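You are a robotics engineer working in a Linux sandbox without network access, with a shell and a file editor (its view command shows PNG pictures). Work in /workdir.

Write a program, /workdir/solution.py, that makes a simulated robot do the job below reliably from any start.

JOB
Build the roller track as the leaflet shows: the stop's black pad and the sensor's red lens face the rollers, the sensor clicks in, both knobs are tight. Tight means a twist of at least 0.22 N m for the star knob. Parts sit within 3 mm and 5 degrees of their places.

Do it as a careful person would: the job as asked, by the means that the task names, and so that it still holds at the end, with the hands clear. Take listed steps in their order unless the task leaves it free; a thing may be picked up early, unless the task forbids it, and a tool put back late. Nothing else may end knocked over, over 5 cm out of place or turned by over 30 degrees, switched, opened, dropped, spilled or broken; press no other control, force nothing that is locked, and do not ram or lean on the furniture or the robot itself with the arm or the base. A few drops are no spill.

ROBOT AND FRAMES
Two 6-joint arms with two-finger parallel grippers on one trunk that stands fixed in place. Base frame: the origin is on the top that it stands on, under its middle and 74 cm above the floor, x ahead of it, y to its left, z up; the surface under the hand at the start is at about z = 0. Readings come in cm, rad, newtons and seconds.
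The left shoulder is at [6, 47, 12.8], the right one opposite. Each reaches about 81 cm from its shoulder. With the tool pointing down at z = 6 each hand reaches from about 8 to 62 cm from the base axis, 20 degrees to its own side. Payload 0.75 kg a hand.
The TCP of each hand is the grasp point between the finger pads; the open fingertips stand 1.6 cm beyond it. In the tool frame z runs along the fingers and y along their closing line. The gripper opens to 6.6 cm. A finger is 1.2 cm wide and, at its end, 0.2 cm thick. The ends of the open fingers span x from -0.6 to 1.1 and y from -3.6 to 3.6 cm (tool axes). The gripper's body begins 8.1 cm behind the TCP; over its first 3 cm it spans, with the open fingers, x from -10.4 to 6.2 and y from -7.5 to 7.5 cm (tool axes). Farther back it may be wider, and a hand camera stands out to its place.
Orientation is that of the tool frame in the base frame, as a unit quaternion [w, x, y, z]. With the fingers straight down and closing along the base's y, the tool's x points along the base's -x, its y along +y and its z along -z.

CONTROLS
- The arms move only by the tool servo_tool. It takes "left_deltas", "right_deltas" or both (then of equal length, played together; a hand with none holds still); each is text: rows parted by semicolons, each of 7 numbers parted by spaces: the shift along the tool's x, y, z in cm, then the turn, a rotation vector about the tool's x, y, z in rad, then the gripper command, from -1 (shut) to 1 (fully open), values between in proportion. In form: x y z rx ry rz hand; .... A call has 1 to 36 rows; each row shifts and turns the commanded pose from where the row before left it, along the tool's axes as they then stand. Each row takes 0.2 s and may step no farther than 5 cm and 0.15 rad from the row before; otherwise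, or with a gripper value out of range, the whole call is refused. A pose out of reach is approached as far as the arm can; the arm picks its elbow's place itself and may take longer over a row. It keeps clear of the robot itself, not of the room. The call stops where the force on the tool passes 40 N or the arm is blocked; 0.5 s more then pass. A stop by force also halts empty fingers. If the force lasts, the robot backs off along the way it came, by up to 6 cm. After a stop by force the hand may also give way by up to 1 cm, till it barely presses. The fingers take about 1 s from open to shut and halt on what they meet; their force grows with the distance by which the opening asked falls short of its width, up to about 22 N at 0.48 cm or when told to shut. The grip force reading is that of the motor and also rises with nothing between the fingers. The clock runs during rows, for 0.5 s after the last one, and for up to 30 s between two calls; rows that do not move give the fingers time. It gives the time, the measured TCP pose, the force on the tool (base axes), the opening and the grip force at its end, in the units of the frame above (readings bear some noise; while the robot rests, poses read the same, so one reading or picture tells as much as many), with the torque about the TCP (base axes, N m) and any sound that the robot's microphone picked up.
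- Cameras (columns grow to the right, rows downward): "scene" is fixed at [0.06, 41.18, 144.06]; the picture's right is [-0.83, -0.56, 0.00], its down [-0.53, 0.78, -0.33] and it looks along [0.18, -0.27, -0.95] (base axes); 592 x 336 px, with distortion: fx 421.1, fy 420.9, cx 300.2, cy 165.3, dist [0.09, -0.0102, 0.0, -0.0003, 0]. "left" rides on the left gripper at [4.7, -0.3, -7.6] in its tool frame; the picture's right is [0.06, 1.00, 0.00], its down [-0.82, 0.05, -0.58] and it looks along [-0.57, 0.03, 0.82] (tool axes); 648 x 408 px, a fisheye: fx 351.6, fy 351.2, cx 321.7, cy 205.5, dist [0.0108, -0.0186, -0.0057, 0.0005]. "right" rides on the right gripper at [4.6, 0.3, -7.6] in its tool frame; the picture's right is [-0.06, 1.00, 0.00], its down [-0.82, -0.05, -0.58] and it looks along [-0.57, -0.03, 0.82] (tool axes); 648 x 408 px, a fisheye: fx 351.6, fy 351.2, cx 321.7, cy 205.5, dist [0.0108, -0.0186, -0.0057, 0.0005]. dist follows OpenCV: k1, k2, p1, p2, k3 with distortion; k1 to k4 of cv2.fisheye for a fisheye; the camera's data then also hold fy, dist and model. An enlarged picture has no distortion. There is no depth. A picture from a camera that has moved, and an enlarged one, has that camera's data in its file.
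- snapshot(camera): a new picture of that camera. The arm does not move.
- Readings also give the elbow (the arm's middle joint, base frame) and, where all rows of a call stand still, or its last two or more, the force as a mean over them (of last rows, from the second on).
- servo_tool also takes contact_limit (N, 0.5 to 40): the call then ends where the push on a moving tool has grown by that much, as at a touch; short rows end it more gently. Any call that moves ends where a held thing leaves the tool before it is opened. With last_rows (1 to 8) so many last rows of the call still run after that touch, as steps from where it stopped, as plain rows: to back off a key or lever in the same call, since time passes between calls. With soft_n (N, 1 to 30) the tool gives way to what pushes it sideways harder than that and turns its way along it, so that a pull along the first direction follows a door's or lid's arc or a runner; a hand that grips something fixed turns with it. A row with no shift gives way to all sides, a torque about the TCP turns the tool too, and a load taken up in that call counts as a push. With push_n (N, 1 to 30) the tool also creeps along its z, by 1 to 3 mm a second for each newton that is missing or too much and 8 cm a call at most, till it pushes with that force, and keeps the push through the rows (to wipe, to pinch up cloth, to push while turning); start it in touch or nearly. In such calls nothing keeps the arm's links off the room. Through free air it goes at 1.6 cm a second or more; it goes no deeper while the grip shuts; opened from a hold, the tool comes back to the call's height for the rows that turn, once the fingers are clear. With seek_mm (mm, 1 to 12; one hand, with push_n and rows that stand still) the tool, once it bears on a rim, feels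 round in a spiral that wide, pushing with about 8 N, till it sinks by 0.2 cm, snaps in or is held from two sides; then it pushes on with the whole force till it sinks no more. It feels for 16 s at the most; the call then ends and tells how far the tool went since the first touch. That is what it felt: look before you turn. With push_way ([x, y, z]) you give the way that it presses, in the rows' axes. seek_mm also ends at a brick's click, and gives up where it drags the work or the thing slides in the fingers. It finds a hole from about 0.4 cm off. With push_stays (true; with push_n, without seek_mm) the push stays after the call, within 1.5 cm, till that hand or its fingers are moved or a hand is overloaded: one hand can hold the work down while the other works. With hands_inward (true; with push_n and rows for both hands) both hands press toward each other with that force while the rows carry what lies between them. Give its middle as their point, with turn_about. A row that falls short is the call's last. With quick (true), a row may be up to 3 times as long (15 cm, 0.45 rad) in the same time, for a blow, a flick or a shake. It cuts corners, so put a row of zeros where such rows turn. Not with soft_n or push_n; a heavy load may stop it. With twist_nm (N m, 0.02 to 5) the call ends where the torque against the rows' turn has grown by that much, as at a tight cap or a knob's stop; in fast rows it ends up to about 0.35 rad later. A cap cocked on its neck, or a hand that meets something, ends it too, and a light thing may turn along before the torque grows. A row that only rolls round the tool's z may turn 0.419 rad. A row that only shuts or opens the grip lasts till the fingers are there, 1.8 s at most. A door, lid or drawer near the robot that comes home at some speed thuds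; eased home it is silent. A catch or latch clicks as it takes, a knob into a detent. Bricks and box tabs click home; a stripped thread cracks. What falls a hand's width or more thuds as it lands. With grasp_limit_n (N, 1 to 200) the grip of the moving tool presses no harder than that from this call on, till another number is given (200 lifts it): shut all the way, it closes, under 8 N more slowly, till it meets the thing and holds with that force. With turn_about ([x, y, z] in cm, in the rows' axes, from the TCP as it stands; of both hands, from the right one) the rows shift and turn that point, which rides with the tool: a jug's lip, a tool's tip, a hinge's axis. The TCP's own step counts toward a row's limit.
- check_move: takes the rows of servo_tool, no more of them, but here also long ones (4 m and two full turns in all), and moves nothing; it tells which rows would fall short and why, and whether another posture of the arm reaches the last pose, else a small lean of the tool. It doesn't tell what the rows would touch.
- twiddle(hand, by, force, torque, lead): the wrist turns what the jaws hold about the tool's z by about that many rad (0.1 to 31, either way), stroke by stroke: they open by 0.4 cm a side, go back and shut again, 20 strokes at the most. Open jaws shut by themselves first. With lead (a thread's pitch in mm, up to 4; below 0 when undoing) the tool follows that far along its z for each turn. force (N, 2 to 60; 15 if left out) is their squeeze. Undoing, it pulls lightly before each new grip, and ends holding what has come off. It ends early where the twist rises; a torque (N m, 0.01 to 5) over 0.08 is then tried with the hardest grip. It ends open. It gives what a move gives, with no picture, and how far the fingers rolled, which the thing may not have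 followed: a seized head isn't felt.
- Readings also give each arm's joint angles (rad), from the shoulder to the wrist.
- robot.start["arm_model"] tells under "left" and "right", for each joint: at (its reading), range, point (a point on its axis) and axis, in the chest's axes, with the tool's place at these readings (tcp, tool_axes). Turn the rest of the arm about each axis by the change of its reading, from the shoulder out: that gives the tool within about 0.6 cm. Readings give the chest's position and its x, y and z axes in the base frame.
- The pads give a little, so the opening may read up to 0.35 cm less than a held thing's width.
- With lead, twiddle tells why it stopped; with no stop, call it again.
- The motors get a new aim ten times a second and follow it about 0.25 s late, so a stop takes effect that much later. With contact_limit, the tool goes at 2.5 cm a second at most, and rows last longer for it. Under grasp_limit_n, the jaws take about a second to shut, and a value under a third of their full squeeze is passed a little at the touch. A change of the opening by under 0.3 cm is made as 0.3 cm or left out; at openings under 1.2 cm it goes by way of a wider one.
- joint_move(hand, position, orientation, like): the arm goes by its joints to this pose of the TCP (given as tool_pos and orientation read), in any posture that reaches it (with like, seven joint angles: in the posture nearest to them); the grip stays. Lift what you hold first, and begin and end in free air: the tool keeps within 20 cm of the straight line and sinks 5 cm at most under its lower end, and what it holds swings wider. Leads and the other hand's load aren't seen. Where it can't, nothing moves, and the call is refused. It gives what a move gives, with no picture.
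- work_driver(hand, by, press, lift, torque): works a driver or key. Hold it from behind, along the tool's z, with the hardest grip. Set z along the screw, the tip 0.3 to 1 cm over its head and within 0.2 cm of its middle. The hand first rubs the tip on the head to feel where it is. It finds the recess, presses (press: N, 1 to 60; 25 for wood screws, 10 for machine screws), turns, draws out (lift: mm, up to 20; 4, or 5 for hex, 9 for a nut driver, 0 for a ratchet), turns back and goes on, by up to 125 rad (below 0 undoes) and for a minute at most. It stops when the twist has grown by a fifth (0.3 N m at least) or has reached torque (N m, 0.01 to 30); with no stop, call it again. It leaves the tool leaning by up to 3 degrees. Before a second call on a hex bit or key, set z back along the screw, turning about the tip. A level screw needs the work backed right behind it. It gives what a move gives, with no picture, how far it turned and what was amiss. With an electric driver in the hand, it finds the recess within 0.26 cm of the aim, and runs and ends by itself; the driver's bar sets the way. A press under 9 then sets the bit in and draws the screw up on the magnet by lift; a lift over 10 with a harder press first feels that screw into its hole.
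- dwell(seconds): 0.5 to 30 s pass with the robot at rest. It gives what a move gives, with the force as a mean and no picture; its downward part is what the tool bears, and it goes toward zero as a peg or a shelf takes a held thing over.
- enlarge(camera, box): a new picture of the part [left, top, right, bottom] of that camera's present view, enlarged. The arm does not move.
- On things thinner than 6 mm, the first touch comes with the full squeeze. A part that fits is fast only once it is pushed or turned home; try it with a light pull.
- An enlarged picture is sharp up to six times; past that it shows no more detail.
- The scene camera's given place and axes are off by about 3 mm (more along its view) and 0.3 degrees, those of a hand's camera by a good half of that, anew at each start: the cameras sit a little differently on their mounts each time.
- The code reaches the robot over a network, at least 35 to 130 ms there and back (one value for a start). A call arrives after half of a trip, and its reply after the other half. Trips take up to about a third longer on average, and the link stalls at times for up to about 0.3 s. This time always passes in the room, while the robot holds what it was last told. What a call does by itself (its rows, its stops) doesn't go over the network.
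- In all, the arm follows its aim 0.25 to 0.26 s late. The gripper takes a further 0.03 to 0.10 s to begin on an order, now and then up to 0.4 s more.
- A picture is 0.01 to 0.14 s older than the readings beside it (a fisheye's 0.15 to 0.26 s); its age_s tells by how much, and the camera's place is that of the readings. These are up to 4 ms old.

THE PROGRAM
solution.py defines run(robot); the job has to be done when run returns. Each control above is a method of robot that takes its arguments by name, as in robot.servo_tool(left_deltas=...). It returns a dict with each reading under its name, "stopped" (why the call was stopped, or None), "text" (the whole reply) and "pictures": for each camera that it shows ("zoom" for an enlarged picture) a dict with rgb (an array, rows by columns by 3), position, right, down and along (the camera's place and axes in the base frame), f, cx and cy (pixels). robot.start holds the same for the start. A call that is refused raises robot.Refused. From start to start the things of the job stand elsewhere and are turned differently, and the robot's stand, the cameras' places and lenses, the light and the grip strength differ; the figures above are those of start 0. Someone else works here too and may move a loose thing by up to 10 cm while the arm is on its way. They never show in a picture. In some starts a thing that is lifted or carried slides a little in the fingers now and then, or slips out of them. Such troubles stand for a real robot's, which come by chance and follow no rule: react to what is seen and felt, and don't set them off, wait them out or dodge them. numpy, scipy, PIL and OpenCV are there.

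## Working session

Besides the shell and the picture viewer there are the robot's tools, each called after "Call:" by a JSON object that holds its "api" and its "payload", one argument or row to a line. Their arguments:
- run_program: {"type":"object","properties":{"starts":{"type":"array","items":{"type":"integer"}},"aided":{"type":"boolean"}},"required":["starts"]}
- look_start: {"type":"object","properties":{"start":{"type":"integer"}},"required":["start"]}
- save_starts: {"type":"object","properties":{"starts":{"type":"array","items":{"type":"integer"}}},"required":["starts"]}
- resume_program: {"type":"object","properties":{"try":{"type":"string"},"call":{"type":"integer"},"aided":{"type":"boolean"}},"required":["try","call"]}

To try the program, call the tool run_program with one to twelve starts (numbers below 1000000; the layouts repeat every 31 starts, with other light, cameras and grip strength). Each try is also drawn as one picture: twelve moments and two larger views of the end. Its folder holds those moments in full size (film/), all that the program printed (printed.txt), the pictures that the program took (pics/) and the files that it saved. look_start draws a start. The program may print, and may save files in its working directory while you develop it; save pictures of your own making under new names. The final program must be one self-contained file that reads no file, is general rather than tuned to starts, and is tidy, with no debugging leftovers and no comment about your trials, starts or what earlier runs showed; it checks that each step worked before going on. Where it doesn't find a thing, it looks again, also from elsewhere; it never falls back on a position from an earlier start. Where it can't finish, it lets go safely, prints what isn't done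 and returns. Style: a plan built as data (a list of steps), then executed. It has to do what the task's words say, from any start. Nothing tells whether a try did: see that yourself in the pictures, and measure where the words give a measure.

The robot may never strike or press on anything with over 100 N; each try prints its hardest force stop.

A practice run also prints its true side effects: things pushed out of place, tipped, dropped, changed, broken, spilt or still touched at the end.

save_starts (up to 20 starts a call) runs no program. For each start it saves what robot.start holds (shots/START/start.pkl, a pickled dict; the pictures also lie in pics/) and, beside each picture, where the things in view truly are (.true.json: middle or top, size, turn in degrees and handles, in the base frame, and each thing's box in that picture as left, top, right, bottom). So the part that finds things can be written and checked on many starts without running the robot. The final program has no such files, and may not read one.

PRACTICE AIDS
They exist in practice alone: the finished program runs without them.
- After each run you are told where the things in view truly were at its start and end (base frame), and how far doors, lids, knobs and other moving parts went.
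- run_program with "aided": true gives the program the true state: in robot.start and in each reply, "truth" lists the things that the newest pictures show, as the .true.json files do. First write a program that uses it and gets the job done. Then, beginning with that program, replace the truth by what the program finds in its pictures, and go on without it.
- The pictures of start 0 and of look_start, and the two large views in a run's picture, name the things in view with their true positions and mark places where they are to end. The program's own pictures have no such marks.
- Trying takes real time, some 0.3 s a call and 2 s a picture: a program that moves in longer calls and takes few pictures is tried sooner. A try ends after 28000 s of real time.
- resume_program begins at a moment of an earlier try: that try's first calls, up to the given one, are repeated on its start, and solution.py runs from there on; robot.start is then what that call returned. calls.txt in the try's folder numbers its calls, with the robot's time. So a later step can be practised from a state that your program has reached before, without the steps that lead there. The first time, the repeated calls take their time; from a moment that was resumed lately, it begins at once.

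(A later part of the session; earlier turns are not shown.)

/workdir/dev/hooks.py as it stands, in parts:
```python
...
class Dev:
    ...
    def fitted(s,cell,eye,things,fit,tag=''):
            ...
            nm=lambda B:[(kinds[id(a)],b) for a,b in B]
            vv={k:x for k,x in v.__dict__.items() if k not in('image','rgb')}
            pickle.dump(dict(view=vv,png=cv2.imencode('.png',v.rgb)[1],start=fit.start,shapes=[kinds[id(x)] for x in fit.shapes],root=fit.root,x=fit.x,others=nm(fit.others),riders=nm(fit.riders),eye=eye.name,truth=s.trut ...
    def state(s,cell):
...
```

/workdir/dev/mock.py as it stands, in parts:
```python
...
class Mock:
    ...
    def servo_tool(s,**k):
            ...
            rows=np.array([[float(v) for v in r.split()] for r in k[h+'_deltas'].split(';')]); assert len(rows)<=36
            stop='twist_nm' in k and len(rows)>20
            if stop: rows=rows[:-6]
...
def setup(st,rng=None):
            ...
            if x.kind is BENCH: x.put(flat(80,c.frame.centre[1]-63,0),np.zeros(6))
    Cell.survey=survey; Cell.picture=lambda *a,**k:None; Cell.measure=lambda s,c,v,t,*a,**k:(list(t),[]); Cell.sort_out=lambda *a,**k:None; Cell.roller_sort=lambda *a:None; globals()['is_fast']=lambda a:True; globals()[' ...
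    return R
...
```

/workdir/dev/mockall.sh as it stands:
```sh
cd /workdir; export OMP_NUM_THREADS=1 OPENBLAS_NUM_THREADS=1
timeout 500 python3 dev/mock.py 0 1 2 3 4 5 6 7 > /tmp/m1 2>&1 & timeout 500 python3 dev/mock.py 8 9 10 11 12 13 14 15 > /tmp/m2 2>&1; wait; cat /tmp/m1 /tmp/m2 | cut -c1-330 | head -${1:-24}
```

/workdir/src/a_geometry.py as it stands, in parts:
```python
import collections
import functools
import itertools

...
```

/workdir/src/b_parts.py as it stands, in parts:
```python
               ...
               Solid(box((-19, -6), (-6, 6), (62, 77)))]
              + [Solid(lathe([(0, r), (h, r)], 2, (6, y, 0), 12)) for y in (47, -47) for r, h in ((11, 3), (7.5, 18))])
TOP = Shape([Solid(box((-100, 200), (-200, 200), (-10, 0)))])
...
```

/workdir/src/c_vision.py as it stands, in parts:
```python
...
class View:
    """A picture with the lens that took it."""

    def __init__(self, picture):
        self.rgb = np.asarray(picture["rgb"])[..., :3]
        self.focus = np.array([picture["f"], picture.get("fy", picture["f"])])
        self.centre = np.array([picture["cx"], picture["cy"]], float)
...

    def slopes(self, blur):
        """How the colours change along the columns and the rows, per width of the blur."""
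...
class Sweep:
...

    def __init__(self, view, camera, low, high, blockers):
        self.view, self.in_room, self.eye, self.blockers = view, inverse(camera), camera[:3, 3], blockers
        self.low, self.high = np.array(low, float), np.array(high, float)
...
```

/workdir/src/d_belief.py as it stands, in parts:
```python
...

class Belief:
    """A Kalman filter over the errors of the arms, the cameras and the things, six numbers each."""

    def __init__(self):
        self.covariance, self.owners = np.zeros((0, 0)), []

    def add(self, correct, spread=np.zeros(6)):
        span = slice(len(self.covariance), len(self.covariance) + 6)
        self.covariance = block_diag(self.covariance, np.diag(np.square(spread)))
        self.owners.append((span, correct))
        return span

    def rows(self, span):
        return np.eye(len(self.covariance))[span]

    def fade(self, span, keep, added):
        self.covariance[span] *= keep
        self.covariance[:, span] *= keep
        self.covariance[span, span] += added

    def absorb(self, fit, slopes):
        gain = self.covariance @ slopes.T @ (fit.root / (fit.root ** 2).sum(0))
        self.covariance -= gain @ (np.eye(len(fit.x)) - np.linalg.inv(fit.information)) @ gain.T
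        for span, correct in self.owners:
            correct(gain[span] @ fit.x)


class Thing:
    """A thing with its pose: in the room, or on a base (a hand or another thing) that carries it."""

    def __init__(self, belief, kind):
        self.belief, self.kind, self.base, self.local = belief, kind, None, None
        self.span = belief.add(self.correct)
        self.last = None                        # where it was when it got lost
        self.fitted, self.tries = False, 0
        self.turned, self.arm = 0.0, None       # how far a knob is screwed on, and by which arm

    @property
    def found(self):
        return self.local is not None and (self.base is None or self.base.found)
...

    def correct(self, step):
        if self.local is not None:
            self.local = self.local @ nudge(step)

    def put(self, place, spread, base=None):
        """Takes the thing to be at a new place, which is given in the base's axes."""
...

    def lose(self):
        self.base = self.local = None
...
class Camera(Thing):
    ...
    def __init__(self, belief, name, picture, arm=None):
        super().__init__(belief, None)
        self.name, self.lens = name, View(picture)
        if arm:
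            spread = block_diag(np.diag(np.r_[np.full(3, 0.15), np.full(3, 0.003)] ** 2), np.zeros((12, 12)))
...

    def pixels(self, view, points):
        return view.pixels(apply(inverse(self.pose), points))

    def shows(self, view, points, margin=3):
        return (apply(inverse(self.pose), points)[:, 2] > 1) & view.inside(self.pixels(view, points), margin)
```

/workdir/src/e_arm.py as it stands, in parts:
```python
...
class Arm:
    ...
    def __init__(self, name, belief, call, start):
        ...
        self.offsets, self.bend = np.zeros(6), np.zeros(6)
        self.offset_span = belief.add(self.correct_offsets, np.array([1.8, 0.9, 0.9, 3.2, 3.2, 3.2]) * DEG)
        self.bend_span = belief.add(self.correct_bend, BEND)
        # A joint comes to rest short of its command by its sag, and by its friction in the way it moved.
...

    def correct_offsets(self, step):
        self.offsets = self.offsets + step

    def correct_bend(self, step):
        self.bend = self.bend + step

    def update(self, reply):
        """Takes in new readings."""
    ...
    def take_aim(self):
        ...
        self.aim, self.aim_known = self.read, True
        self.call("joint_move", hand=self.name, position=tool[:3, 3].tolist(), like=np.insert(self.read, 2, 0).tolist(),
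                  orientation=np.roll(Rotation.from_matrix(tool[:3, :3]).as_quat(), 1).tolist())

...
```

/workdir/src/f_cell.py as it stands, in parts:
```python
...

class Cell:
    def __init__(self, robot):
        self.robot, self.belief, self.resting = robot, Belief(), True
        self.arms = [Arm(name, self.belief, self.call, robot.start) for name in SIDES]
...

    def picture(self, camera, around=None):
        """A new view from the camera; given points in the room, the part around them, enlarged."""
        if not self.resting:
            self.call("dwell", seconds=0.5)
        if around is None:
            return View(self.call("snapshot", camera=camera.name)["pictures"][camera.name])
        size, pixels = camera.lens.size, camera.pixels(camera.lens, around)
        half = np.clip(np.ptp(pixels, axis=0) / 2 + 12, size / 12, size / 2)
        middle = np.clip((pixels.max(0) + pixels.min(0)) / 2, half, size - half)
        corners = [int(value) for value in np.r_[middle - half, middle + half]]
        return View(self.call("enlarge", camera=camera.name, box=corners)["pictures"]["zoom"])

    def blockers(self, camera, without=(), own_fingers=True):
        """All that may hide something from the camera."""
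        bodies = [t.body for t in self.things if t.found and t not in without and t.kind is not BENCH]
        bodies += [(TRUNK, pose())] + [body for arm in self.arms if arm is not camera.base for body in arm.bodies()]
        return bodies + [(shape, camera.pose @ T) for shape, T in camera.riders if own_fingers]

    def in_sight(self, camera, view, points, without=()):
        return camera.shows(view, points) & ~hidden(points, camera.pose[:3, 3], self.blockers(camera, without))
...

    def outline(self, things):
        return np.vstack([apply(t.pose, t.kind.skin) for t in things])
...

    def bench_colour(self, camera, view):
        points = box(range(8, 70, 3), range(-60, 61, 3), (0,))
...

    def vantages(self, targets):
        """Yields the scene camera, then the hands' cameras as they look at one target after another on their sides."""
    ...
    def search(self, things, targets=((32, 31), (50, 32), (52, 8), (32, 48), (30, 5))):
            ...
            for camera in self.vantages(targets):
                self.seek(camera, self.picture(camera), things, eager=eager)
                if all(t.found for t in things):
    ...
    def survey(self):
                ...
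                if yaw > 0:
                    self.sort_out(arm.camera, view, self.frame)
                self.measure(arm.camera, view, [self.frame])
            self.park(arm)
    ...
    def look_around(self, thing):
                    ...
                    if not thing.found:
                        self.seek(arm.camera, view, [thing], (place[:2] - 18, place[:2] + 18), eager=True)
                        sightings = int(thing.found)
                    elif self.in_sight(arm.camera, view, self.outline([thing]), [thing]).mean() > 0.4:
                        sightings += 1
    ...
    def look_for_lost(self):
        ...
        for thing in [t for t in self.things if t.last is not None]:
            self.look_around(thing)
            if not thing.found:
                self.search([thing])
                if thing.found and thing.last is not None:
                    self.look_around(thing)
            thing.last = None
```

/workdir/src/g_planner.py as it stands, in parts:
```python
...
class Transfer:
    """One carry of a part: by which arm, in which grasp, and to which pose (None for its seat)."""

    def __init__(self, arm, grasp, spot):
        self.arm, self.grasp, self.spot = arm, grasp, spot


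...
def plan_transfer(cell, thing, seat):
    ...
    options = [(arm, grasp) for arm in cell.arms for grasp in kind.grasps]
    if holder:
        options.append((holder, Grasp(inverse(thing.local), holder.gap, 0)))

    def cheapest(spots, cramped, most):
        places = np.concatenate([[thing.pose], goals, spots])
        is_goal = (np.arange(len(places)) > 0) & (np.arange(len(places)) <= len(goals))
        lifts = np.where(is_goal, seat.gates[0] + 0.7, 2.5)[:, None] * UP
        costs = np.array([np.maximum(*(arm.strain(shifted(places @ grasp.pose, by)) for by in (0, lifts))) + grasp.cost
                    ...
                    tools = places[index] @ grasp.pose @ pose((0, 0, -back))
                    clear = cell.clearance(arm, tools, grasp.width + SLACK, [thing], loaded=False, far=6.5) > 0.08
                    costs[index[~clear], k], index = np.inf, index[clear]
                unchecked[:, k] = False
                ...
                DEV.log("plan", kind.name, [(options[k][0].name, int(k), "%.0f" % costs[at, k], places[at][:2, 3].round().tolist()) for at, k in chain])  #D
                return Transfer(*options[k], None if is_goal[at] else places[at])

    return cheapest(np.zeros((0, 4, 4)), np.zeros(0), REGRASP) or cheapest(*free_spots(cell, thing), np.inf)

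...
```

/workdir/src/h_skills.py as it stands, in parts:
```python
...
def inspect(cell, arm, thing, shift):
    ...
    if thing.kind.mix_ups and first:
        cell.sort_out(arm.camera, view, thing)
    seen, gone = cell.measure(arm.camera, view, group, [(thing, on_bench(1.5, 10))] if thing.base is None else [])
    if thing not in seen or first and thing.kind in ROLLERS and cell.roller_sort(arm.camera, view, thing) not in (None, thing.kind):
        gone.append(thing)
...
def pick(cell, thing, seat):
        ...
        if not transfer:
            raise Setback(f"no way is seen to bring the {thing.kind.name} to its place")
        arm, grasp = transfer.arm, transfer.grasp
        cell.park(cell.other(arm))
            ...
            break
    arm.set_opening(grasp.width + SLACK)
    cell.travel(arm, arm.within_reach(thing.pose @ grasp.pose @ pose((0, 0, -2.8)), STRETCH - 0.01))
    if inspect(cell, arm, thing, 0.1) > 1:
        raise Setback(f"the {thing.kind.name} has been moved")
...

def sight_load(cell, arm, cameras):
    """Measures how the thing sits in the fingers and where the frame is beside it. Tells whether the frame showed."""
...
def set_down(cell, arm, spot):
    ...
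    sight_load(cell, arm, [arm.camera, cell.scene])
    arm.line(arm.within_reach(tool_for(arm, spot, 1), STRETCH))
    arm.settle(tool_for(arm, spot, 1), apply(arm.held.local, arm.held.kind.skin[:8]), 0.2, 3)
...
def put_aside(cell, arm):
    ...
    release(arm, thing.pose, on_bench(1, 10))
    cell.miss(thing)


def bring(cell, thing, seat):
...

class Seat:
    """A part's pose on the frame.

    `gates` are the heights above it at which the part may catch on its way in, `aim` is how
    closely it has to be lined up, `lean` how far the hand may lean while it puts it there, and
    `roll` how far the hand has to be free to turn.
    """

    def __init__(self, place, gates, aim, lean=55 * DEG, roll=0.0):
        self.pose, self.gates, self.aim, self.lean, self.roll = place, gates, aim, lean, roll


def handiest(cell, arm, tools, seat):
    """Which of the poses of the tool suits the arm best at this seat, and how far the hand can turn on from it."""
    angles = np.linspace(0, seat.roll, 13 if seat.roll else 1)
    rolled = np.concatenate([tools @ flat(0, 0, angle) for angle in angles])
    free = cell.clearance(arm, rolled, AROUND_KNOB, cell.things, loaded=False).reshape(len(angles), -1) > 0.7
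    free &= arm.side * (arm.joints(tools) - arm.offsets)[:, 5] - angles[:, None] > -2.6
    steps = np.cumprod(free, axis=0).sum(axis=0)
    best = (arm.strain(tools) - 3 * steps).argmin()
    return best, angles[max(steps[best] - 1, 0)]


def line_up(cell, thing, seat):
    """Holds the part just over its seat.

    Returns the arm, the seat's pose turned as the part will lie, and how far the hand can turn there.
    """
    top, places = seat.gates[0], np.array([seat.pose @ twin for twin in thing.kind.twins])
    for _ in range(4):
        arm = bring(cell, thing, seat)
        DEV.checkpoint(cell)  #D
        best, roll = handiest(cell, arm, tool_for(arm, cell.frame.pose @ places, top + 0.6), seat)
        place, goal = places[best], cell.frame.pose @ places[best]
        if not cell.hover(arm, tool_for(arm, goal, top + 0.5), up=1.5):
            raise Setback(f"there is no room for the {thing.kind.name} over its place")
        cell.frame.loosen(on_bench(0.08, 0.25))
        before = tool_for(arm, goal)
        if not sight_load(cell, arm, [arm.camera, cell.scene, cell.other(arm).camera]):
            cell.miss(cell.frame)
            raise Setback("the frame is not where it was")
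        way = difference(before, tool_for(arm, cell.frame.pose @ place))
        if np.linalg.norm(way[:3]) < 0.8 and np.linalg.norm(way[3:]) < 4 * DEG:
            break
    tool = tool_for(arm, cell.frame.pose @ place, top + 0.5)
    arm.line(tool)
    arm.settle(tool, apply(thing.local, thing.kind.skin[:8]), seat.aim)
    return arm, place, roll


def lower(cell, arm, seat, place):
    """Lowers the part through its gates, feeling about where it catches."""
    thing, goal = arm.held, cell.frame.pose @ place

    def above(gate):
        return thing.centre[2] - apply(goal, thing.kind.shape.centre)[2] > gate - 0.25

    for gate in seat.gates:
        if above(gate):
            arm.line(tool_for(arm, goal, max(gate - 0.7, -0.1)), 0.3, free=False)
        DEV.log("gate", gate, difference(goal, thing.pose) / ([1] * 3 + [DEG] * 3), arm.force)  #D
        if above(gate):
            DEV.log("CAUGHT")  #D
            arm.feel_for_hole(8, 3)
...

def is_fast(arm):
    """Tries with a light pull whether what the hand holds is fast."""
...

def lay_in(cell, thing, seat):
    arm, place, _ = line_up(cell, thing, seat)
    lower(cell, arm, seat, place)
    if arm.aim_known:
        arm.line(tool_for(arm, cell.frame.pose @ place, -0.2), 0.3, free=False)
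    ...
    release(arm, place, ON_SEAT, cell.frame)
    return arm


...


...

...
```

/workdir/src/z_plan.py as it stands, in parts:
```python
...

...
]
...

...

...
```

```bash
cd /workdir && cp -r src /tmp/src_024 && python3 - <<'E'
exec(open('dev/sub.py').read())
import re
# ---- belief
cut('src/d_belief.py','class Belief:','class Thing:','''class Belief:
    """A Kalman filter over the errors of the arms, the cameras and the things, six numbers each."""

    def __init__(self):
        self.covariance, self.entries = np.zeros((0, 0)), []

    def add(self, owner, name, spread=np.zeros(6)):
        """Takes on the owner's attribute of that name: a pose, or six plain numbers."""
        span = slice(len(self.covariance), len(self.covariance) + 6)
        self.covariance = block_diag(self.covariance, np.diag(np.square(spread)))
        self.entries.append((owner, name))
        return span

    def rows(self, span):
        return np.eye(len(self.covariance))[span]

    def fade(self, span, keep, added):
        self.covariance[span] *= keep
        self.covariance[:, span] *= keep
        self.covariance[span, span] += added

    def absorb(self, fit, slopes):
        gain = self.covariance @ slopes.T @ (fit.root / (fit.root ** 2).sum(0))
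        self.covariance -= gain @ (np.eye(len(fit.x)) - np.linalg.inv(fit.information)) @ gain.T
        for (owner, name), step in zip(self.entries, (gain @ fit.x).reshape(-1, 6)):
            value = getattr(owner, name)
            if value is not None:
                setattr(owner, name, value @ nudge(step) if value.ndim == 2 else value + step)

    def save(self):
        return self.covariance.copy(), [getattr(*entry) for entry in self.entries]

    def restore(self, saved):
        self.covariance = saved[0].copy()
        for entry, value in zip(self.entries, saved[1]):
            setattr(*entry, value)


''')
sub('src/d_belief.py','belief.add(self.correct)','belief.add(self, "local")',
'''    def correct(self, step):
        if self.local is not None:
            self.local = self.local @ nudge(step)

''','',
'''        self.fitted, self.tries = False, 0
''','''        self.fitted, self.tries = False, 0
        self.failed = []                        # the arms and grasps that did not get hold of it
''',
'View(picture)\n        if arm','View(picture, self)\n        if arm',
'''
    def pixels(self, view, points):
        return view.pixels(apply(inverse(self.pose), points))

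    def shows(self, view, points, margin=3):
        return (apply(inverse(self.pose), points)[:, 2] > 1) & view.inside(self.pixels(view, points), margin)
''','',
'''    def lose(self):''','''    def level(self, rest):
        """Its pose, if it lay exactly as the resting pose has it, shifted and turned about the vertical."""
        stand = self.local @ inverse(rest)
        return flat(*stand[:2, 3], heading(stand)) @ rest

    def lose(self):''')
sub('src/e_arm.py','belief.add(self.correct_offsets, ','belief.add(self, "offsets", ','belief.add(self.correct_bend, ','belief.add(self, "bend", ',
'''    def correct_offsets(self, step):
        self.offsets = self.offsets + step

    def correct_bend(self, step):
        self.bend = self.bend + step

''','')
sub('src/c_vision.py','''    """A picture with the lens that took it."""

    def __init__(self, picture):
        self.rgb = np.asarray(picture["rgb"])[..., :3]
''','''    """A picture with the camera that took it, which must not have moved since."""

    def __init__(self, picture, camera):
        self.camera, self.rgb = camera, np.asarray(picture["rgb"])[..., :3]
''',
'''    def slopes(self, blur):''','''    def project(self, points):
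        """Where points in the room show in the picture."""
        return self.pixels(apply(inverse(self.camera.pose), points))

    def shows(self, points, margin=3):
        return (apply(inverse(self.camera.pose), points)[:, 2] > 1) & self.inside(self.project(points), margin)

    def slopes(self, blur):''',
'''    def __init__(self, view, camera, low, high, blockers):
        self.view, self.in_room, self.eye, self.blockers = view, inverse(camera), camera[:3, 3], blockers''',
'''    def __init__(self, view, low, high, blockers):
        self.view, self.in_room, self.eye, self.blockers = view, inverse(view.camera.pose), view.camera.pose[:3, 3], blockers''')
sub('src/b_parts.py','[Solid(lathe([(0, r), (h, r)], 2, (6, y, 0), 12)) for y in (47, -47) for r, h in ((11, 3), (7.5, 18))]','[Solid(lathe([(0, r), (h, r)], 2, (6, y, 0), 16)) for y in (47, -47) for r, h in ((11, 3), (9.7, 18))]')

# ---- cell
cut('src/f_cell.py','    def picture(self','    def blockers(','''    def picture(self, camera, around=None):
        """A new view from the camera; given points in the room, the part around them, enlarged."""
        if not self.resting:
            self.call("dwell", seconds=0.5)
        if around is None:
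            return View(self.call("snapshot", camera=camera.name)["pictures"][camera.name], camera)
        size, pixels = camera.lens.size, camera.lens.project(around)
        half = np.clip(np.ptp(pixels, axis=0) / 2 + 12, size / 12, size / 2)
        middle = np.clip((pixels.max(0) + pixels.min(0)) / 2, half, size - half)
        corners = [int(value) for value in np.r_[middle - half, middle + half]]
        return View(self.call("enlarge", camera=camera.name, box=corners)["pictures"]["zoom"], camera)

    def all_round(self, arm, thing):
        """Views of a thing that is near a hand: from that hand, from above and from the other hand."""
        around = np.vstack([self.outline([thing]), thing.centre + box((-4, 4), (-4, 4), (-2,))])
        return [self.picture(arm.camera), self.picture(self.scene, around), self.picture(self.other(arm).camera, around)]

''')
cut('src/f_cell.py','    def in_sight(','    def outline(','''    def in_sight(self, view, points, without=()):
        return view.shows(points) & ~hidden(points, view.camera.pose[:3, 3], self.blockers(view.camera, without))

    def fit(self, view, things):
        camera = view.camera
        slopes = np.vstack([node.slopes() for node in [camera] + things])
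        spread = slopes @ self.belief.covariance @ slopes.T
        spread[:6, :6] += SHAKE
        others = self.blockers(camera, things, own_fingers=False)
        return Fit(view, camera.pose, [t.body for t in things], spread, others, camera.riders), slopes

    def learn(self, views, things, guesses=3):
        """Corrects the belief by one view after another, leaving out the things that do not fit in each."""
        score, shown, met = 0, [], []
        for view in views:
            fit, slopes = self.fit(view, things)
            score += fit.solve(guesses).score
            shown, met = shown + [fit.shown], met + [fit.shown * fit.match]
            DEV.fitted(self, view.camera, things, fit, "w" * (guesses > 3))  #D
            seen = [t for t, match, length in zip(things, fit.match, fit.shown) if length > 5 and match >= 0.5]
            if 0 < len(seen) < (fit.shown > 5).sum():
                fit, slopes = self.fit(view, seen)
                fit.solve(8)
            if seen:
                self.belief.absorb(fit, slopes)
        return Sighting(score, np.sum(shown, axis=0), np.sum(met, axis=0) / np.sum(shown, axis=0), self.belief.save())

    def measure(self, views, things, strays=()):
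        """Learns from the things that the views show. Returns those, and those that are clearly gone.

        `strays` pairs things with how far they may have been moved; that is believed only where it
        fits all the views together clearly better.
        """
        before, best = self.belief.save(), self.learn(views, things)
        for thing, spread in strays:
            k = things.index(thing)
            for order in [views, views[::-1]][:len(views)]:
                if best.match[k] < 0.8 and best.shown[k] > 20:
                    self.belief.restore(before)
                    thing.loosen(spread)
                    wide = self.learn(order, things, 8)
                    DEV.log("stray?", thing.kind.name, "%.2f -> %.2f, %.1f -> %.1f" % (best.match[k], wide.match[k], best.score, wide.score))  #D
                    if wide.match[k] > max(best.match[k] + 0.08, 0.65) and wide.score > best.score + 10 + 0.02 * best.shown.sum():
                        DEV.log("STRAY", thing.kind.name, "%.2f -> %.2f, %.1f -> %.1f" % (best.match[k], wide.match[k], best.score, wide.score))  #D
                        best = wide
        self.belief.restore(best.belief)
        return ([t for t, match, shown in zip(things, best.match, best.shown) if shown > 5 and match >= 0.5],
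                [t for t, match, shown in zip(things, best.match, best.shown) if shown > 40 and match < 0.3])

    def sort_out(self, view, thing):
        """Settles which way round a thing lies, and returns the fit of that way."""
        fits = []
        for mix_up in [pose()] + thing.kind.mix_ups:
            fit, _ = self.fit(view, [thing])
            fit.start[1], fit.root = fit.start[1] @ mix_up, block_diag(np.eye(6), adjoint(inverse(mix_up))) @ fit.root
            fits.append((fit.solve(), mix_up))
        fit, mix_up = max(fits, key=lambda pair: pair[0].score)
        if len(fits) > 1: DEV.log("sort", thing.kind.name, ["%.1f/%.2f" % (f.score, f.match[0]) for f, _ in fits])  #D
        thing.turn(mix_up)
        return fit

    def track(self):
        """The frame, and those of the parts on it whose edges tell well where it is."""
        return [self.frame] + [t for t in self.things if t.fitted and t.kind in (STOP, GUIDE)]

''')
cut('src/f_cell.py','    def bench_colour(','    def vantages(','''    def bench_colour(self, view):
        points = box(range(8, 70, 3), range(-60, 61, 3), (0,))
        points = points[self.in_sight(view, points)]
        return np.median(view.colours(view.project(points)), axis=0) if len(points) else np.full(3, 100.0)

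    def roller_sort(self, view, roller):
        """Tells by its brightness which sort a roller is; None if too little of it shows."""
        core = apply(roller.pose, roller.kind.core)
        core = core[self.in_sight(view, core, [roller])]
        if len(core) < 10:
            return None
        shade = (np.median(view.colours(view.project(core))[:, 1]) + 10) / (self.bench_colour(view)[1] + 10)
        DEV.log("shade %.2f" % shade)  #D
        return STEEL if shade > 0.62 else BRAKE

    def candidates(self, view, kind, stretch, tumbled):
        """Yields places where a thing of the kind may be: a base, a pose on it, and the doubt about that."""
        if kind in ROLLERS:
            for cradle, bed in itertools.product([t for t in self.standing() if t.kind is CRADLE], CRADLE_BEDS):
                yield cradle, bed, np.r_[0.08, 0.3, 0.03, 0.003, 0, 0.008]
            if not tumbled:
                return
        rests = [raised(rest, height) for rest in kind.rests for height in (0, 1.5, 3, 4.5)] if tumbled else kind.rests[:1]
        sweep = Sweep(view, *(stretch or STRETCHES.get(kind, ANYWHERE)), self.blockers(view.camera))
        for merit, place in sweep.best(kind, [flat(0, 0, yaw * DEG) @ rest for rest in rests for yaw in kind.yaws], 4):
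            DEV.log("sweep", view.camera.name, kind.name, "%.2f" % merit, place[:3, 3])  #D
            if merit > (0.2 if not kind.tint else 0.4 if tumbled else 0.5):
                spread = on_bench(0.8, min(40 / kind.shape.radius, 12))
                yield None, place, spread + np.r_[0, 0, 0.8, 6 * DEG, 6 * DEG, 0] * tumbled

    def seek(self, view, things, stretch=None, eager=False):
        """Looks in a view for things whose places are unknown, and makes sure of each in an enlarged picture.

        An eager look asks for less, and allows for parts that have fallen.
        """
        zoom = None
        for kind in dict.fromkeys(t.kind for t in things):
            wanted = [t for t in things if t.kind is kind and not t.found]
            for base, place, spread in self.candidates(view, kind, stretch, eager and bool(kind.grasps)) if wanted else ():
                thing, others = wanted[0], self.obstacles()
                thing.put(place, spread, base)
                if kind.tint:
                    outline = self.outline([base or thing])
                    shown = self.in_sight(view, outline, [base, thing] + [t for t in self.things if base and t.base is base])
                    if (distance(apply(thing.pose, kind.core), others).min() < -0.5 * eager or shown.mean() < 0.55 - 0.2 * eager
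                            or kind in ROLLERS and self.roller_sort(view, thing) is not kind):
                        thing.lose()
                        continue
                    if not (zoom and zoom.shows(outline, 12).all()):
                        zoom = self.picture(view.camera, outline)
                fit = self.sort_out(zoom if kind.tint else view, thing)
                if (fit.match[0] > 0.72 - 0.1 * eager and fit.shown[0] > 12 and self.measure([fit.view], [thing])[0]
                        and (not kind.tint or distance(apply(thing.pose, kind.core), others).min() > -0.2)):
                    thing.last = thing.centre if eager and kind.grasps else None
                    wanted.remove(thing)
                    if not wanted:
                        break
                else:
                    DEV.fitted(self, view.camera, [thing], fit, "no")  #D
                    thing.lose()

''')
sub('src/f_cell.py','self.seek(camera, self.picture(camera), things','self.seek(self.picture(camera), things',
'self.sort_out(arm.camera, view, ','self.sort_out(view, ','self.measure(arm.camera, view, ','self.measure([view], ',
'self.seek(arm.camera, view, ','self.seek(view, ','self.in_sight(arm.camera, view, ','self.in_sight(view, ',
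'''

class Cell:''','''
Sighting = collections.namedtuple("Sighting", "score shown match belief")


class Cell:''',
'''            thing.last = None
''' if False else '''                    self.look_around(thing)
            thing.last = None''','''                    self.look_around(thing)
            thing.last = None
            for rest in thing.kind.rests if thing.found and not thing.base else ():
                if np.abs(apply(thing.level(rest), thing.kind.skin) - self.outline([thing])).max() < 0.55:
                    thing.put(thing.level(rest), on_bench(0.3, 2))''')
sub('src/e_arm.py','''        self.call("joint_move", hand=self.name, position=tool[:3, 3].tolist(), like=np.insert(self.read, 2, 0).tolist(),
                  orientation=np.roll(Rotation.from_matrix(tool[:3, :3]).as_quat(), 1).tolist())''','''        with contextlib.suppress(Setback):
            self.call("joint_move", hand=self.name, position=tool[:3, 3].tolist(), like=np.insert(self.read, 2, 0).tolist(),
                      orientation=np.roll(Rotation.from_matrix(tool[:3, :3]).as_quat(), 1).tolist())''')
sub('src/a_geometry.py','import collections\n','import collections\nimport contextlib\n')

# ---- planner
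sub('src/g_planner.py','''    """One carry of a part: by which arm, in which grasp, and to which pose (None for its seat)."""

    def __init__(self, arm, grasp, spot):
        self.arm, self.grasp, self.spot = arm, grasp, spot
''','''    """One carry of a part: by which arm, in which grasp, from what opening, and to which pose (None for its seat)."""

    def __init__(self, arm, grasp, slack, spot):
        self.arm, self.grasp, self.opening, self.spot = arm, grasp, min(grasp.width + slack, WIDE), spot
''',
'def cheapest(spots, cramped, most):','def cheapest(spots, cramped, most, slack=SLACK, least=0.08):',
'''        if holder:
            costs[0] = np.inf''','''            costs[0, k] += 5 * sum(a is arm and np.abs(g.pose - grasp.pose)[:3, :3].max() < 0.45 for a, g in thing.failed)
        if holder:
            costs[0] = np.inf''',
'''                    clear = cell.clearance(arm, tools, grasp.width + SLACK, [thing], loaded=False, far=6.5) > 0.08
''','''                    room = cell.clearance(arm, tools, grasp.width + slack, [thing], loaded=False, far=6.5)
                    clear = room > np.where(index == 0, least, 0.08)
''',
'Transfer(*options[k], None if','Transfer(*options[k], slack, None if',
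'''    return cheapest(np.zeros((0, 4, 4)), np.zeros(0), REGRASP) or cheapest(*free_spots(cell, thing), np.inf)''',
'''    transfer = cheapest(np.zeros((0, 4, 4)), np.zeros(0), REGRASP)
    spots = transfer or free_spots(cell, thing)
    # Where the part lies cramped, the fingers open less and may brush its neighbours.
    return transfer or cheapest(*spots, np.inf) or cheapest(*spots, np.inf, 0.6, 0) or cheapest(*spots, np.inf, 0.6, -0.3)''',
'seat.gates[0] + 0.7','seat.way[0][2, 3] + 0.2')

# ---- skills
sub('src/h_skills.py','cell.sort_out(arm.camera, view, thing)','cell.sort_out(view, thing)','cell.measure(arm.camera, view, group','cell.measure([view], group','cell.roller_sort(arm.camera, view, thing)','cell.roller_sort(view, thing)',
'''            raise Setback(f"no way is seen to bring the {thing.kind.name} to its place")
''','''            cell.miss(thing)
            raise Setback(f"no way is seen to bring the {thing.kind.name} to its place")
''',
'''    arm.set_opening(grasp.width + SLACK)
    cell.travel(arm''','''    thing.failed.append((arm, grasp))
    arm.set_opening(transfer.opening)
    cell.travel(arm''',
'''        arm.set_opening(grasp.width + SLACK)
        raise Setback(f"the {thing.kind.name} was not grasped")
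''','''        arm.set_opening(transfer.opening)
        raise Setback(f"the {thing.kind.name} was not grasped")
    thing.failed = []
''',
'''cell.measure(arm.camera, cell.picture(arm.camera), [thing, cell.frame])''','''cell.measure([cell.picture(arm.camera)], [thing] + cell.track())''',
'''cell.measure(arm.camera, cell.picture(arm.camera), [knob, cell.frame], ''','''cell.measure([cell.picture(arm.camera)], [knob] + cell.track(), ''')
cut('src/h_skills.py','def sight_load(','    arm.line(arm.within_reach(tool_for(arm, spot, 1)','''def sight_load(cell, arm):
    """Measures how the thing sits in the fingers and where the frame is beside it. Returns what showed, and what is gone."""
    thing = arm.held
    thing.loosen(IN_FINGERS * SLIDING)
    cell.frame.loosen(on_bench(0.08, 0.25))
    result = cell.measure(cell.all_round(arm, thing), [thing] + cell.track(), [(thing, SLIPPED), (cell.frame, on_bench(1.2, 3))])  #D
    DEV.log("inhand", thing.local[:3, 3], turn_vector(thing.local) / DEG, "sd", np.sqrt(np.diag(cell.belief.covariance)[thing.span]) / ([1] * 3 + [DEG] * 3))  #D
    return result  #D
    return cell.measure(cell.all_round(arm, thing), [thing] + cell.track(), [(thing, SLIPPED), (cell.frame, on_bench(1.2, 3))])  #F


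def set_down(cell, arm, spot):
    cell.hover(arm, tool_for(arm, spot), up=3)
    sight_load(cell, arm)
''')
cut('src/h_skills.py','class Seat:','def handiest(','''class Seat:
    """A part's pose on the frame.

    The `way` in is a list of the part's poses as seen from the seat: it is lined up at the first,
    to within `aim`, and each further one lies just past a point where it may catch. `lean` is how
    far the hand may lean while it puts it there, and `roll` how far the hand should be free to turn.
    """

    def __init__(self, place, way, aim, lean=55 * DEG, roll=0.0):
        self.pose, self.way, self.aim, self.lean, self.roll = place, way, aim, lean, roll


def over(height, aside=0.0, tilt=0.0):
    """A pose over a seat, shifted along its y and tilted by so many degrees about its x."""
    return pose((0, aside, height), rot_x(tilt * DEG))


def tool_at(cell, arm, seat, twin, station):
    """The pose of the tool that has the held part, turned by the twin, at a station on its way to the seat."""
    return tool_for(arm, cell.frame.pose @ seat.pose @ station @ twin)


''')
cut('src/h_skills.py','def line_up(','def is_fast(','''def line_up(cell, thing, seat):
    """Holds the part just over its seat.

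    Returns the arm, the twin by which the part will lie turned, and how far the hand can turn there.
    """
    twins = np.array(thing.kind.twins)
    for _ in range(4):
        arm = bring(cell, thing, seat)
        DEV.checkpoint(cell)  #D
        best, roll = handiest(cell, arm, tool_at(cell, arm, seat, twins, seat.way[0]), seat)
        before = tool_at(cell, arm, seat, twins[best], seat.way[0])
        if not cell.hover(arm, before, up=1.5):
            raise Setback(f"there is no room for the {thing.kind.name} over its place")
        seen, gone = sight_load(cell, arm)
        if thing in gone:
            put_aside(cell, arm)
            raise Setback(f"the {thing.kind.name} is not seen in the fingers")
        if not set(seen) & set(cell.track()):
            cell.miss(cell.frame)
            raise Setback("the frame is not where it was")
        tool = tool_at(cell, arm, seat, twins[best], seat.way[0])
        if (np.linalg.norm(difference(before, tool).reshape(2, 3), axis=1) < (0.6, 3 * DEG)).all():
            break
    arm.line(tool)
    arm.settle(tool, apply(thing.local, thing.kind.skin[:8]), seat.aim)
    return arm, twins[best], roll


def lower(cell, arm, seat, twin):
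    """Lowers the part to its seat, feeling about where it catches."""
    thing = arm.held

    def short_of(station):
        return thing.centre[2] - apply(cell.frame.pose @ seat.pose @ station @ twin, thing.kind.shape.centre)[2]

    for station in seat.way[1:]:
        if short_of(station) > -0.45:
            arm.line(tool_at(cell, arm, seat, twin, station), 0.3, free=False)
        DEV.log("gate %.2f" % station[2, 3], difference(cell.frame.pose @ seat.pose @ station @ twin, thing.pose) / ([1] * 3 + [DEG] * 3), arm.force)  #D
        if short_of(station) + max(arm.force[2], 0) / 25 > 0.42:
            DEV.log("CAUGHT")  #D
            arm.feel_for_hole(8, 4)
            DEV.log("sought", difference(cell.frame.pose @ seat.pose @ twin, thing.pose) / ([1] * 3 + [DEG] * 3), arm.force)  #D
            if short_of(station) > 0.2:
                raise Setback(f"the {thing.kind.name} does not go in")
    if arm.aim_known or short_of(over(0)) > 0.3:
        arm.line(tool_at(cell, arm, seat, twin, over(-0.2)), 0.3, free=False)
    DEV.log("down", difference(cell.frame.pose @ seat.pose @ twin, thing.pose) / ([1] * 3 + [DEG] * 3), arm.force)  #D
    if short_of(over(0)) > 0.48:
        raise Setback(f"the {thing.kind.name} does not go home")


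''')
cut('src/h_skills.py','def lay_in(','def over_top(','''def lay_in(cell, thing, seat):
    arm, twin, _ = line_up(cell, thing, seat)
    lower(cell, arm, seat, twin)
    release(arm, seat.pose @ twin, ON_SEAT, cell.frame)
    return arm


''')
sub('src/h_skills.py','''        arm, place, roll = line_up(cell, knob, seat)
        arm.line(tool_for(arm, cell.frame.pose @ place, seat.gates[0] - 0.4), 0.3, free=False)
''','''        arm, twin, roll = line_up(cell, knob, seat)
        arm.line(tool_at(cell, arm, seat, twin, seat.way[1]), 0.3, free=False)
''','difference(cell.frame.pose @ place, knob.pose)','difference(cell.frame.pose @ seat.pose @ twin, knob.pose)',
'''    for _ in range(24):
        gone, twist = stroke(cell, arm, knob, seat)
''','''    for _ in range(40):
        gone, twist = stroke(cell, arm, knob, seat)
''','''        stalled = twist > TIGHT - 0.08
''','''        stalled = twist > TIGHT - 0.08
        if knob.turned > 2 * THREAD:
            break
''')
cut('src/h_skills.py','def check_seated(',None,'''def check_seated(cell, arm, thing, seat):
    """Looks from all round at a part that has just been let go."""
    cell.frame.loosen(on_bench(0.1, 0.3))
    cell.hover(arm, arm.pose, up=5)
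    if thing not in cell.measure(cell.all_round(arm, thing), [thing] + cell.track(), [(thing, 4 * ON_SEAT)])[0]:
        cell.miss(thing)
    if not is_seated(cell, thing, seat):
        raise Setback(f"the {thing.kind.name} does not lie in its place")
''')
cut('src/z_plan.py','PLAN = [','TRIES = 8','''# The stop's tongue has hardly any play between the sides. So one end goes down first, well inside
# its side, and is drawn against it; then the other end follows.
TONGUE_IN = [over(3.4, 0.3, 3), over(2.3, 0.3, 3), over(1.15, 0.3, 3), over(1.15, -0.3, 3), over(0.5, -0.3)]

PLAN = [
    *[Step(f"{kind.name} in slot {k + 1}", kind, lay_in, Seat(pose((SLOTS[k], 0, 3.4)), [over(1.55), over(0.35)], 0.15))
      for k, kind in enumerate([STEEL] * 4 + [BRAKE] * 2)],
    Step("end stop in its slot", STOP, lay_in, Seat(pose((16.3, 0, 1.45)), TONGUE_IN, 0.09)),
    Step("sensor clicked in", SENSOR, click_in, Seat(pose((13.7, 14.1, 2.2)), [over(1.7), over(0.5)], 0.09)),
    *[Step(f"guide rail {k + 1} on its pins", GUIDE, lay_in,
           Seat(pose((0, y, SIDE_TOP)), [over(2.8), over(1.6), over(0.5)], 0.08))
      for k, y in enumerate((SIDE_Y, -SIDE_Y))],
    *[Step(f"star knob {k + 1} tight", KNOB, screw_on,
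           Seat(pose((0, y, 5.67)), [over(1.25), over(0.35)], 0.06, lean=8 * DEG, roll=240 * DEG))
      for k, y in enumerate((SIDE_Y, -SIDE_Y))],
]
''')
sub('src/z_plan.py','''    part.fitted = True
''','''    part.put(part.level(over(step.seat.pose[2, 3])), on_bench(0.04, 0.2), cell.frame)
    part.fitted = True
''')
sub('dev/mock.py',"Cell.measure=lambda s,c,v,t,*a,**k:(list(t),[])","Cell.measure=lambda s,v,t,*a,**k:(list(t),[])","stop='twist_nm' in k and len(rows)>20","stop='twist_nm' in k and len(rows)>8 and max(t.turned for t in s.cell.things if not t.fitted)>28")
sub('dev/hooks.py',"if k not in('image','rgb')}\n            pickle","if k not in('image','rgb','camera')}\n            pickle")
E
grep -n "gates\|camera, view\|\.pixels(view" src/*.py; time bash dev/mockall.sh 40
```

```text
0 626s 303 calls cpu 6  L0+0 L0+0 R0+0 R0+0 R0+0 L0+0 R0+0 R6+6/R0+0 L0+0 R5+6 L0+0 L1+0  set()
1 722s 335 calls cpu 10  L0+0 R0+0 L0+0 R0+0 R0+0 L0+0 R1+1 R1+1/L5+8 R3+3/L2+1 L0+3 L0+0 L1+1/R0+0  set()
2 636s 312 calls cpu 9  L0+0 L0+0 R0+0 R0+0 R0+0 L0+0 R0+0 R0+0/R4+8/R0+0 R1+2 L0+0 L1+0 L0+0  set()
3 640s 315 calls cpu 14  L0+0 L0+0 R0+1 R0+0 R0+0 L0+1 R0+0 R2+0/R6+6/R0+0 R3+3 L0+0 L1+2 L0+0  set()
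4 677s 322 calls cpu 6  L0+0 R0+0 L1+0 R0+0 L0+1 R0+0 R0+0 R1+1/R5+9 R0+0 L0+0 L0+0/R0+0 L0+0  set()
5 773s 367 calls cpu 51  L0+0 L0+0 R0+0 R0+0 R0+0 L0+0/R0+0 R0+0 R1+1/L6+8/R0+0 L1+4 R0+0 L0+0/R0+0 L2+1/L0+0  set()
6 677s 317 calls cpu 8  R0+0 L0+0 R0+0 L0+0 R0+1 L0+0 R1+0/L2+0 R0+0/L5+8 L0+0 R4+3 L0+0 L0+0  set()
7 649s 329 calls cpu 35  L0+0 L0+0 R0+0 R0+0 R0+0 L0+0/R0+0 R0+0 R6+6/R0+0 R0+0 L2+0 L0+0/R0+0 L0+0  set()
8 655s 328 calls cpu 12  L0+0 L0+0 R0+1 R1+1 R0+0 L0+1 R0+0 R3+0/R4+8/R0+1 R3+5 L0+0 L0+2 L3+3/L0+0  set()
9 616s 299 calls cpu 5  L0+0 L0+0 R0+1 R0+0 R0+0 L0+0 R1+0 R5+6/R0+0 L3+3 L0+0 L0+0 L0+0  set()
10 632s 316 calls cpu 13  L0+0 L0+0 R0+1 R0+0 R0+0 L0+0 R0+0 R0+0/R4+8/R0+1 R3+3 L0+0 L0+2 L2+0  set()
11 653s 330 calls cpu 23  L0+0 L0+0 R0+0 R0+0 R0+0 L0+0/R0+0 R0+0 R7+4/R0+0 R0+0 L0+0 L1+1/R0+0 L1+0  set()
12 668s 316 calls cpu 7  R0+0 L0+0 R0+0 L0+1 R0+0 L1+2 R1+0 R7+6/L0+0 L0+0 R1+0 L0+0 L1+1/R0+0  set()
13 635s 304 calls cpu 5  L0+1 R0+0 L0+0 R1+0 R0+0 L0+0 R2+0 R8+11 R3+1 L0+0 L1+2/R0+0 L0+0  set()
14 693s 321 calls cpu 9  L0+0 R0+0 L1+0 R0+0 R0+0 L0+0 R2+0 R4+4/L6+8 L0+0 R1+1 L0+0 L2+1/R0+0  set()
15 666s 384 calls cpu 7  L0+0 L0+0 R0+0 R0+0 R0+0 L1+4 R1+0 R0+0/R7+5 L0+0 R0+0 L0+2 L2+3/L0+0  set()
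real	2m19.199s
user	3m36.091s
sys	0m2.909s
```

```bash
cd /workdir && ls && wc -l src/*.py && python3 dev/build.py && wc -l solution.py && cat dev/build.py && cat dev/lg.sh
```

```text
dev
pics
runs
shots
solution.py
src
start0
   237 src/a_geometry.py
   188 src/b_parts.py
   309 src/c_vision.py
   129 src/d_belief.py
   263 src/e_arm.py
   350 src/f_cell.py
   104 src/g_planner.py
   371 src/h_skills.py
   100 src/z_plan.py
  2051 total
2059 lines
2059 solution.py
import glob,sys,re
final='--final' in sys.argv
src=''.join(open(f).read().rstrip('\n')+'\n\n\n' for f in sorted(glob.glob('/workdir/src/*.py'))).rstrip('\n')+'\n'
if final:
    src=''.join(l for l in src.splitlines(True) if not l.rstrip().endswith('#D')).replace('  #F\n','\n'); assert 'DEV' not in src
else:
    src=''.join(l for l in src.splitlines(True) if not l.rstrip().endswith('#F'))
    opts=[a for a in sys.argv[1:] if '=' in a]
    src=src.replace('DEG = np.pi / 180\n','import sys; sys.path.insert(0,"/workdir/dev"); import hooks; DEV=hooks.Dev(globals()); DEV.opt=dict(%s)\nDEG = np.pi / 180\n'%','.join(opts),1)
open('/workdir/solution.py','w').write(src); compile(src,'solution.py','exec'); print(len(src.splitlines()),'lines')
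#!/bin/bash
# lg.sh RUN [pattern] [width]
for d in /workdir/runs/$1*; do echo "## $d"; grep -E "${2:-STEP|GRIP|gate|down|SEATED|CAUGHT|sought|>>|SETB|real|pressed|touch|turned|pulled|PEEK|NOT F}" $d/dev.log | sed -E "s/'push_way': \[[^]]*\]//; s/\|stopped in row.*//; s/; the commanded pose is now the measured one//; s/left joints allow.*//" | cut -c1-${3:-210}; done
```

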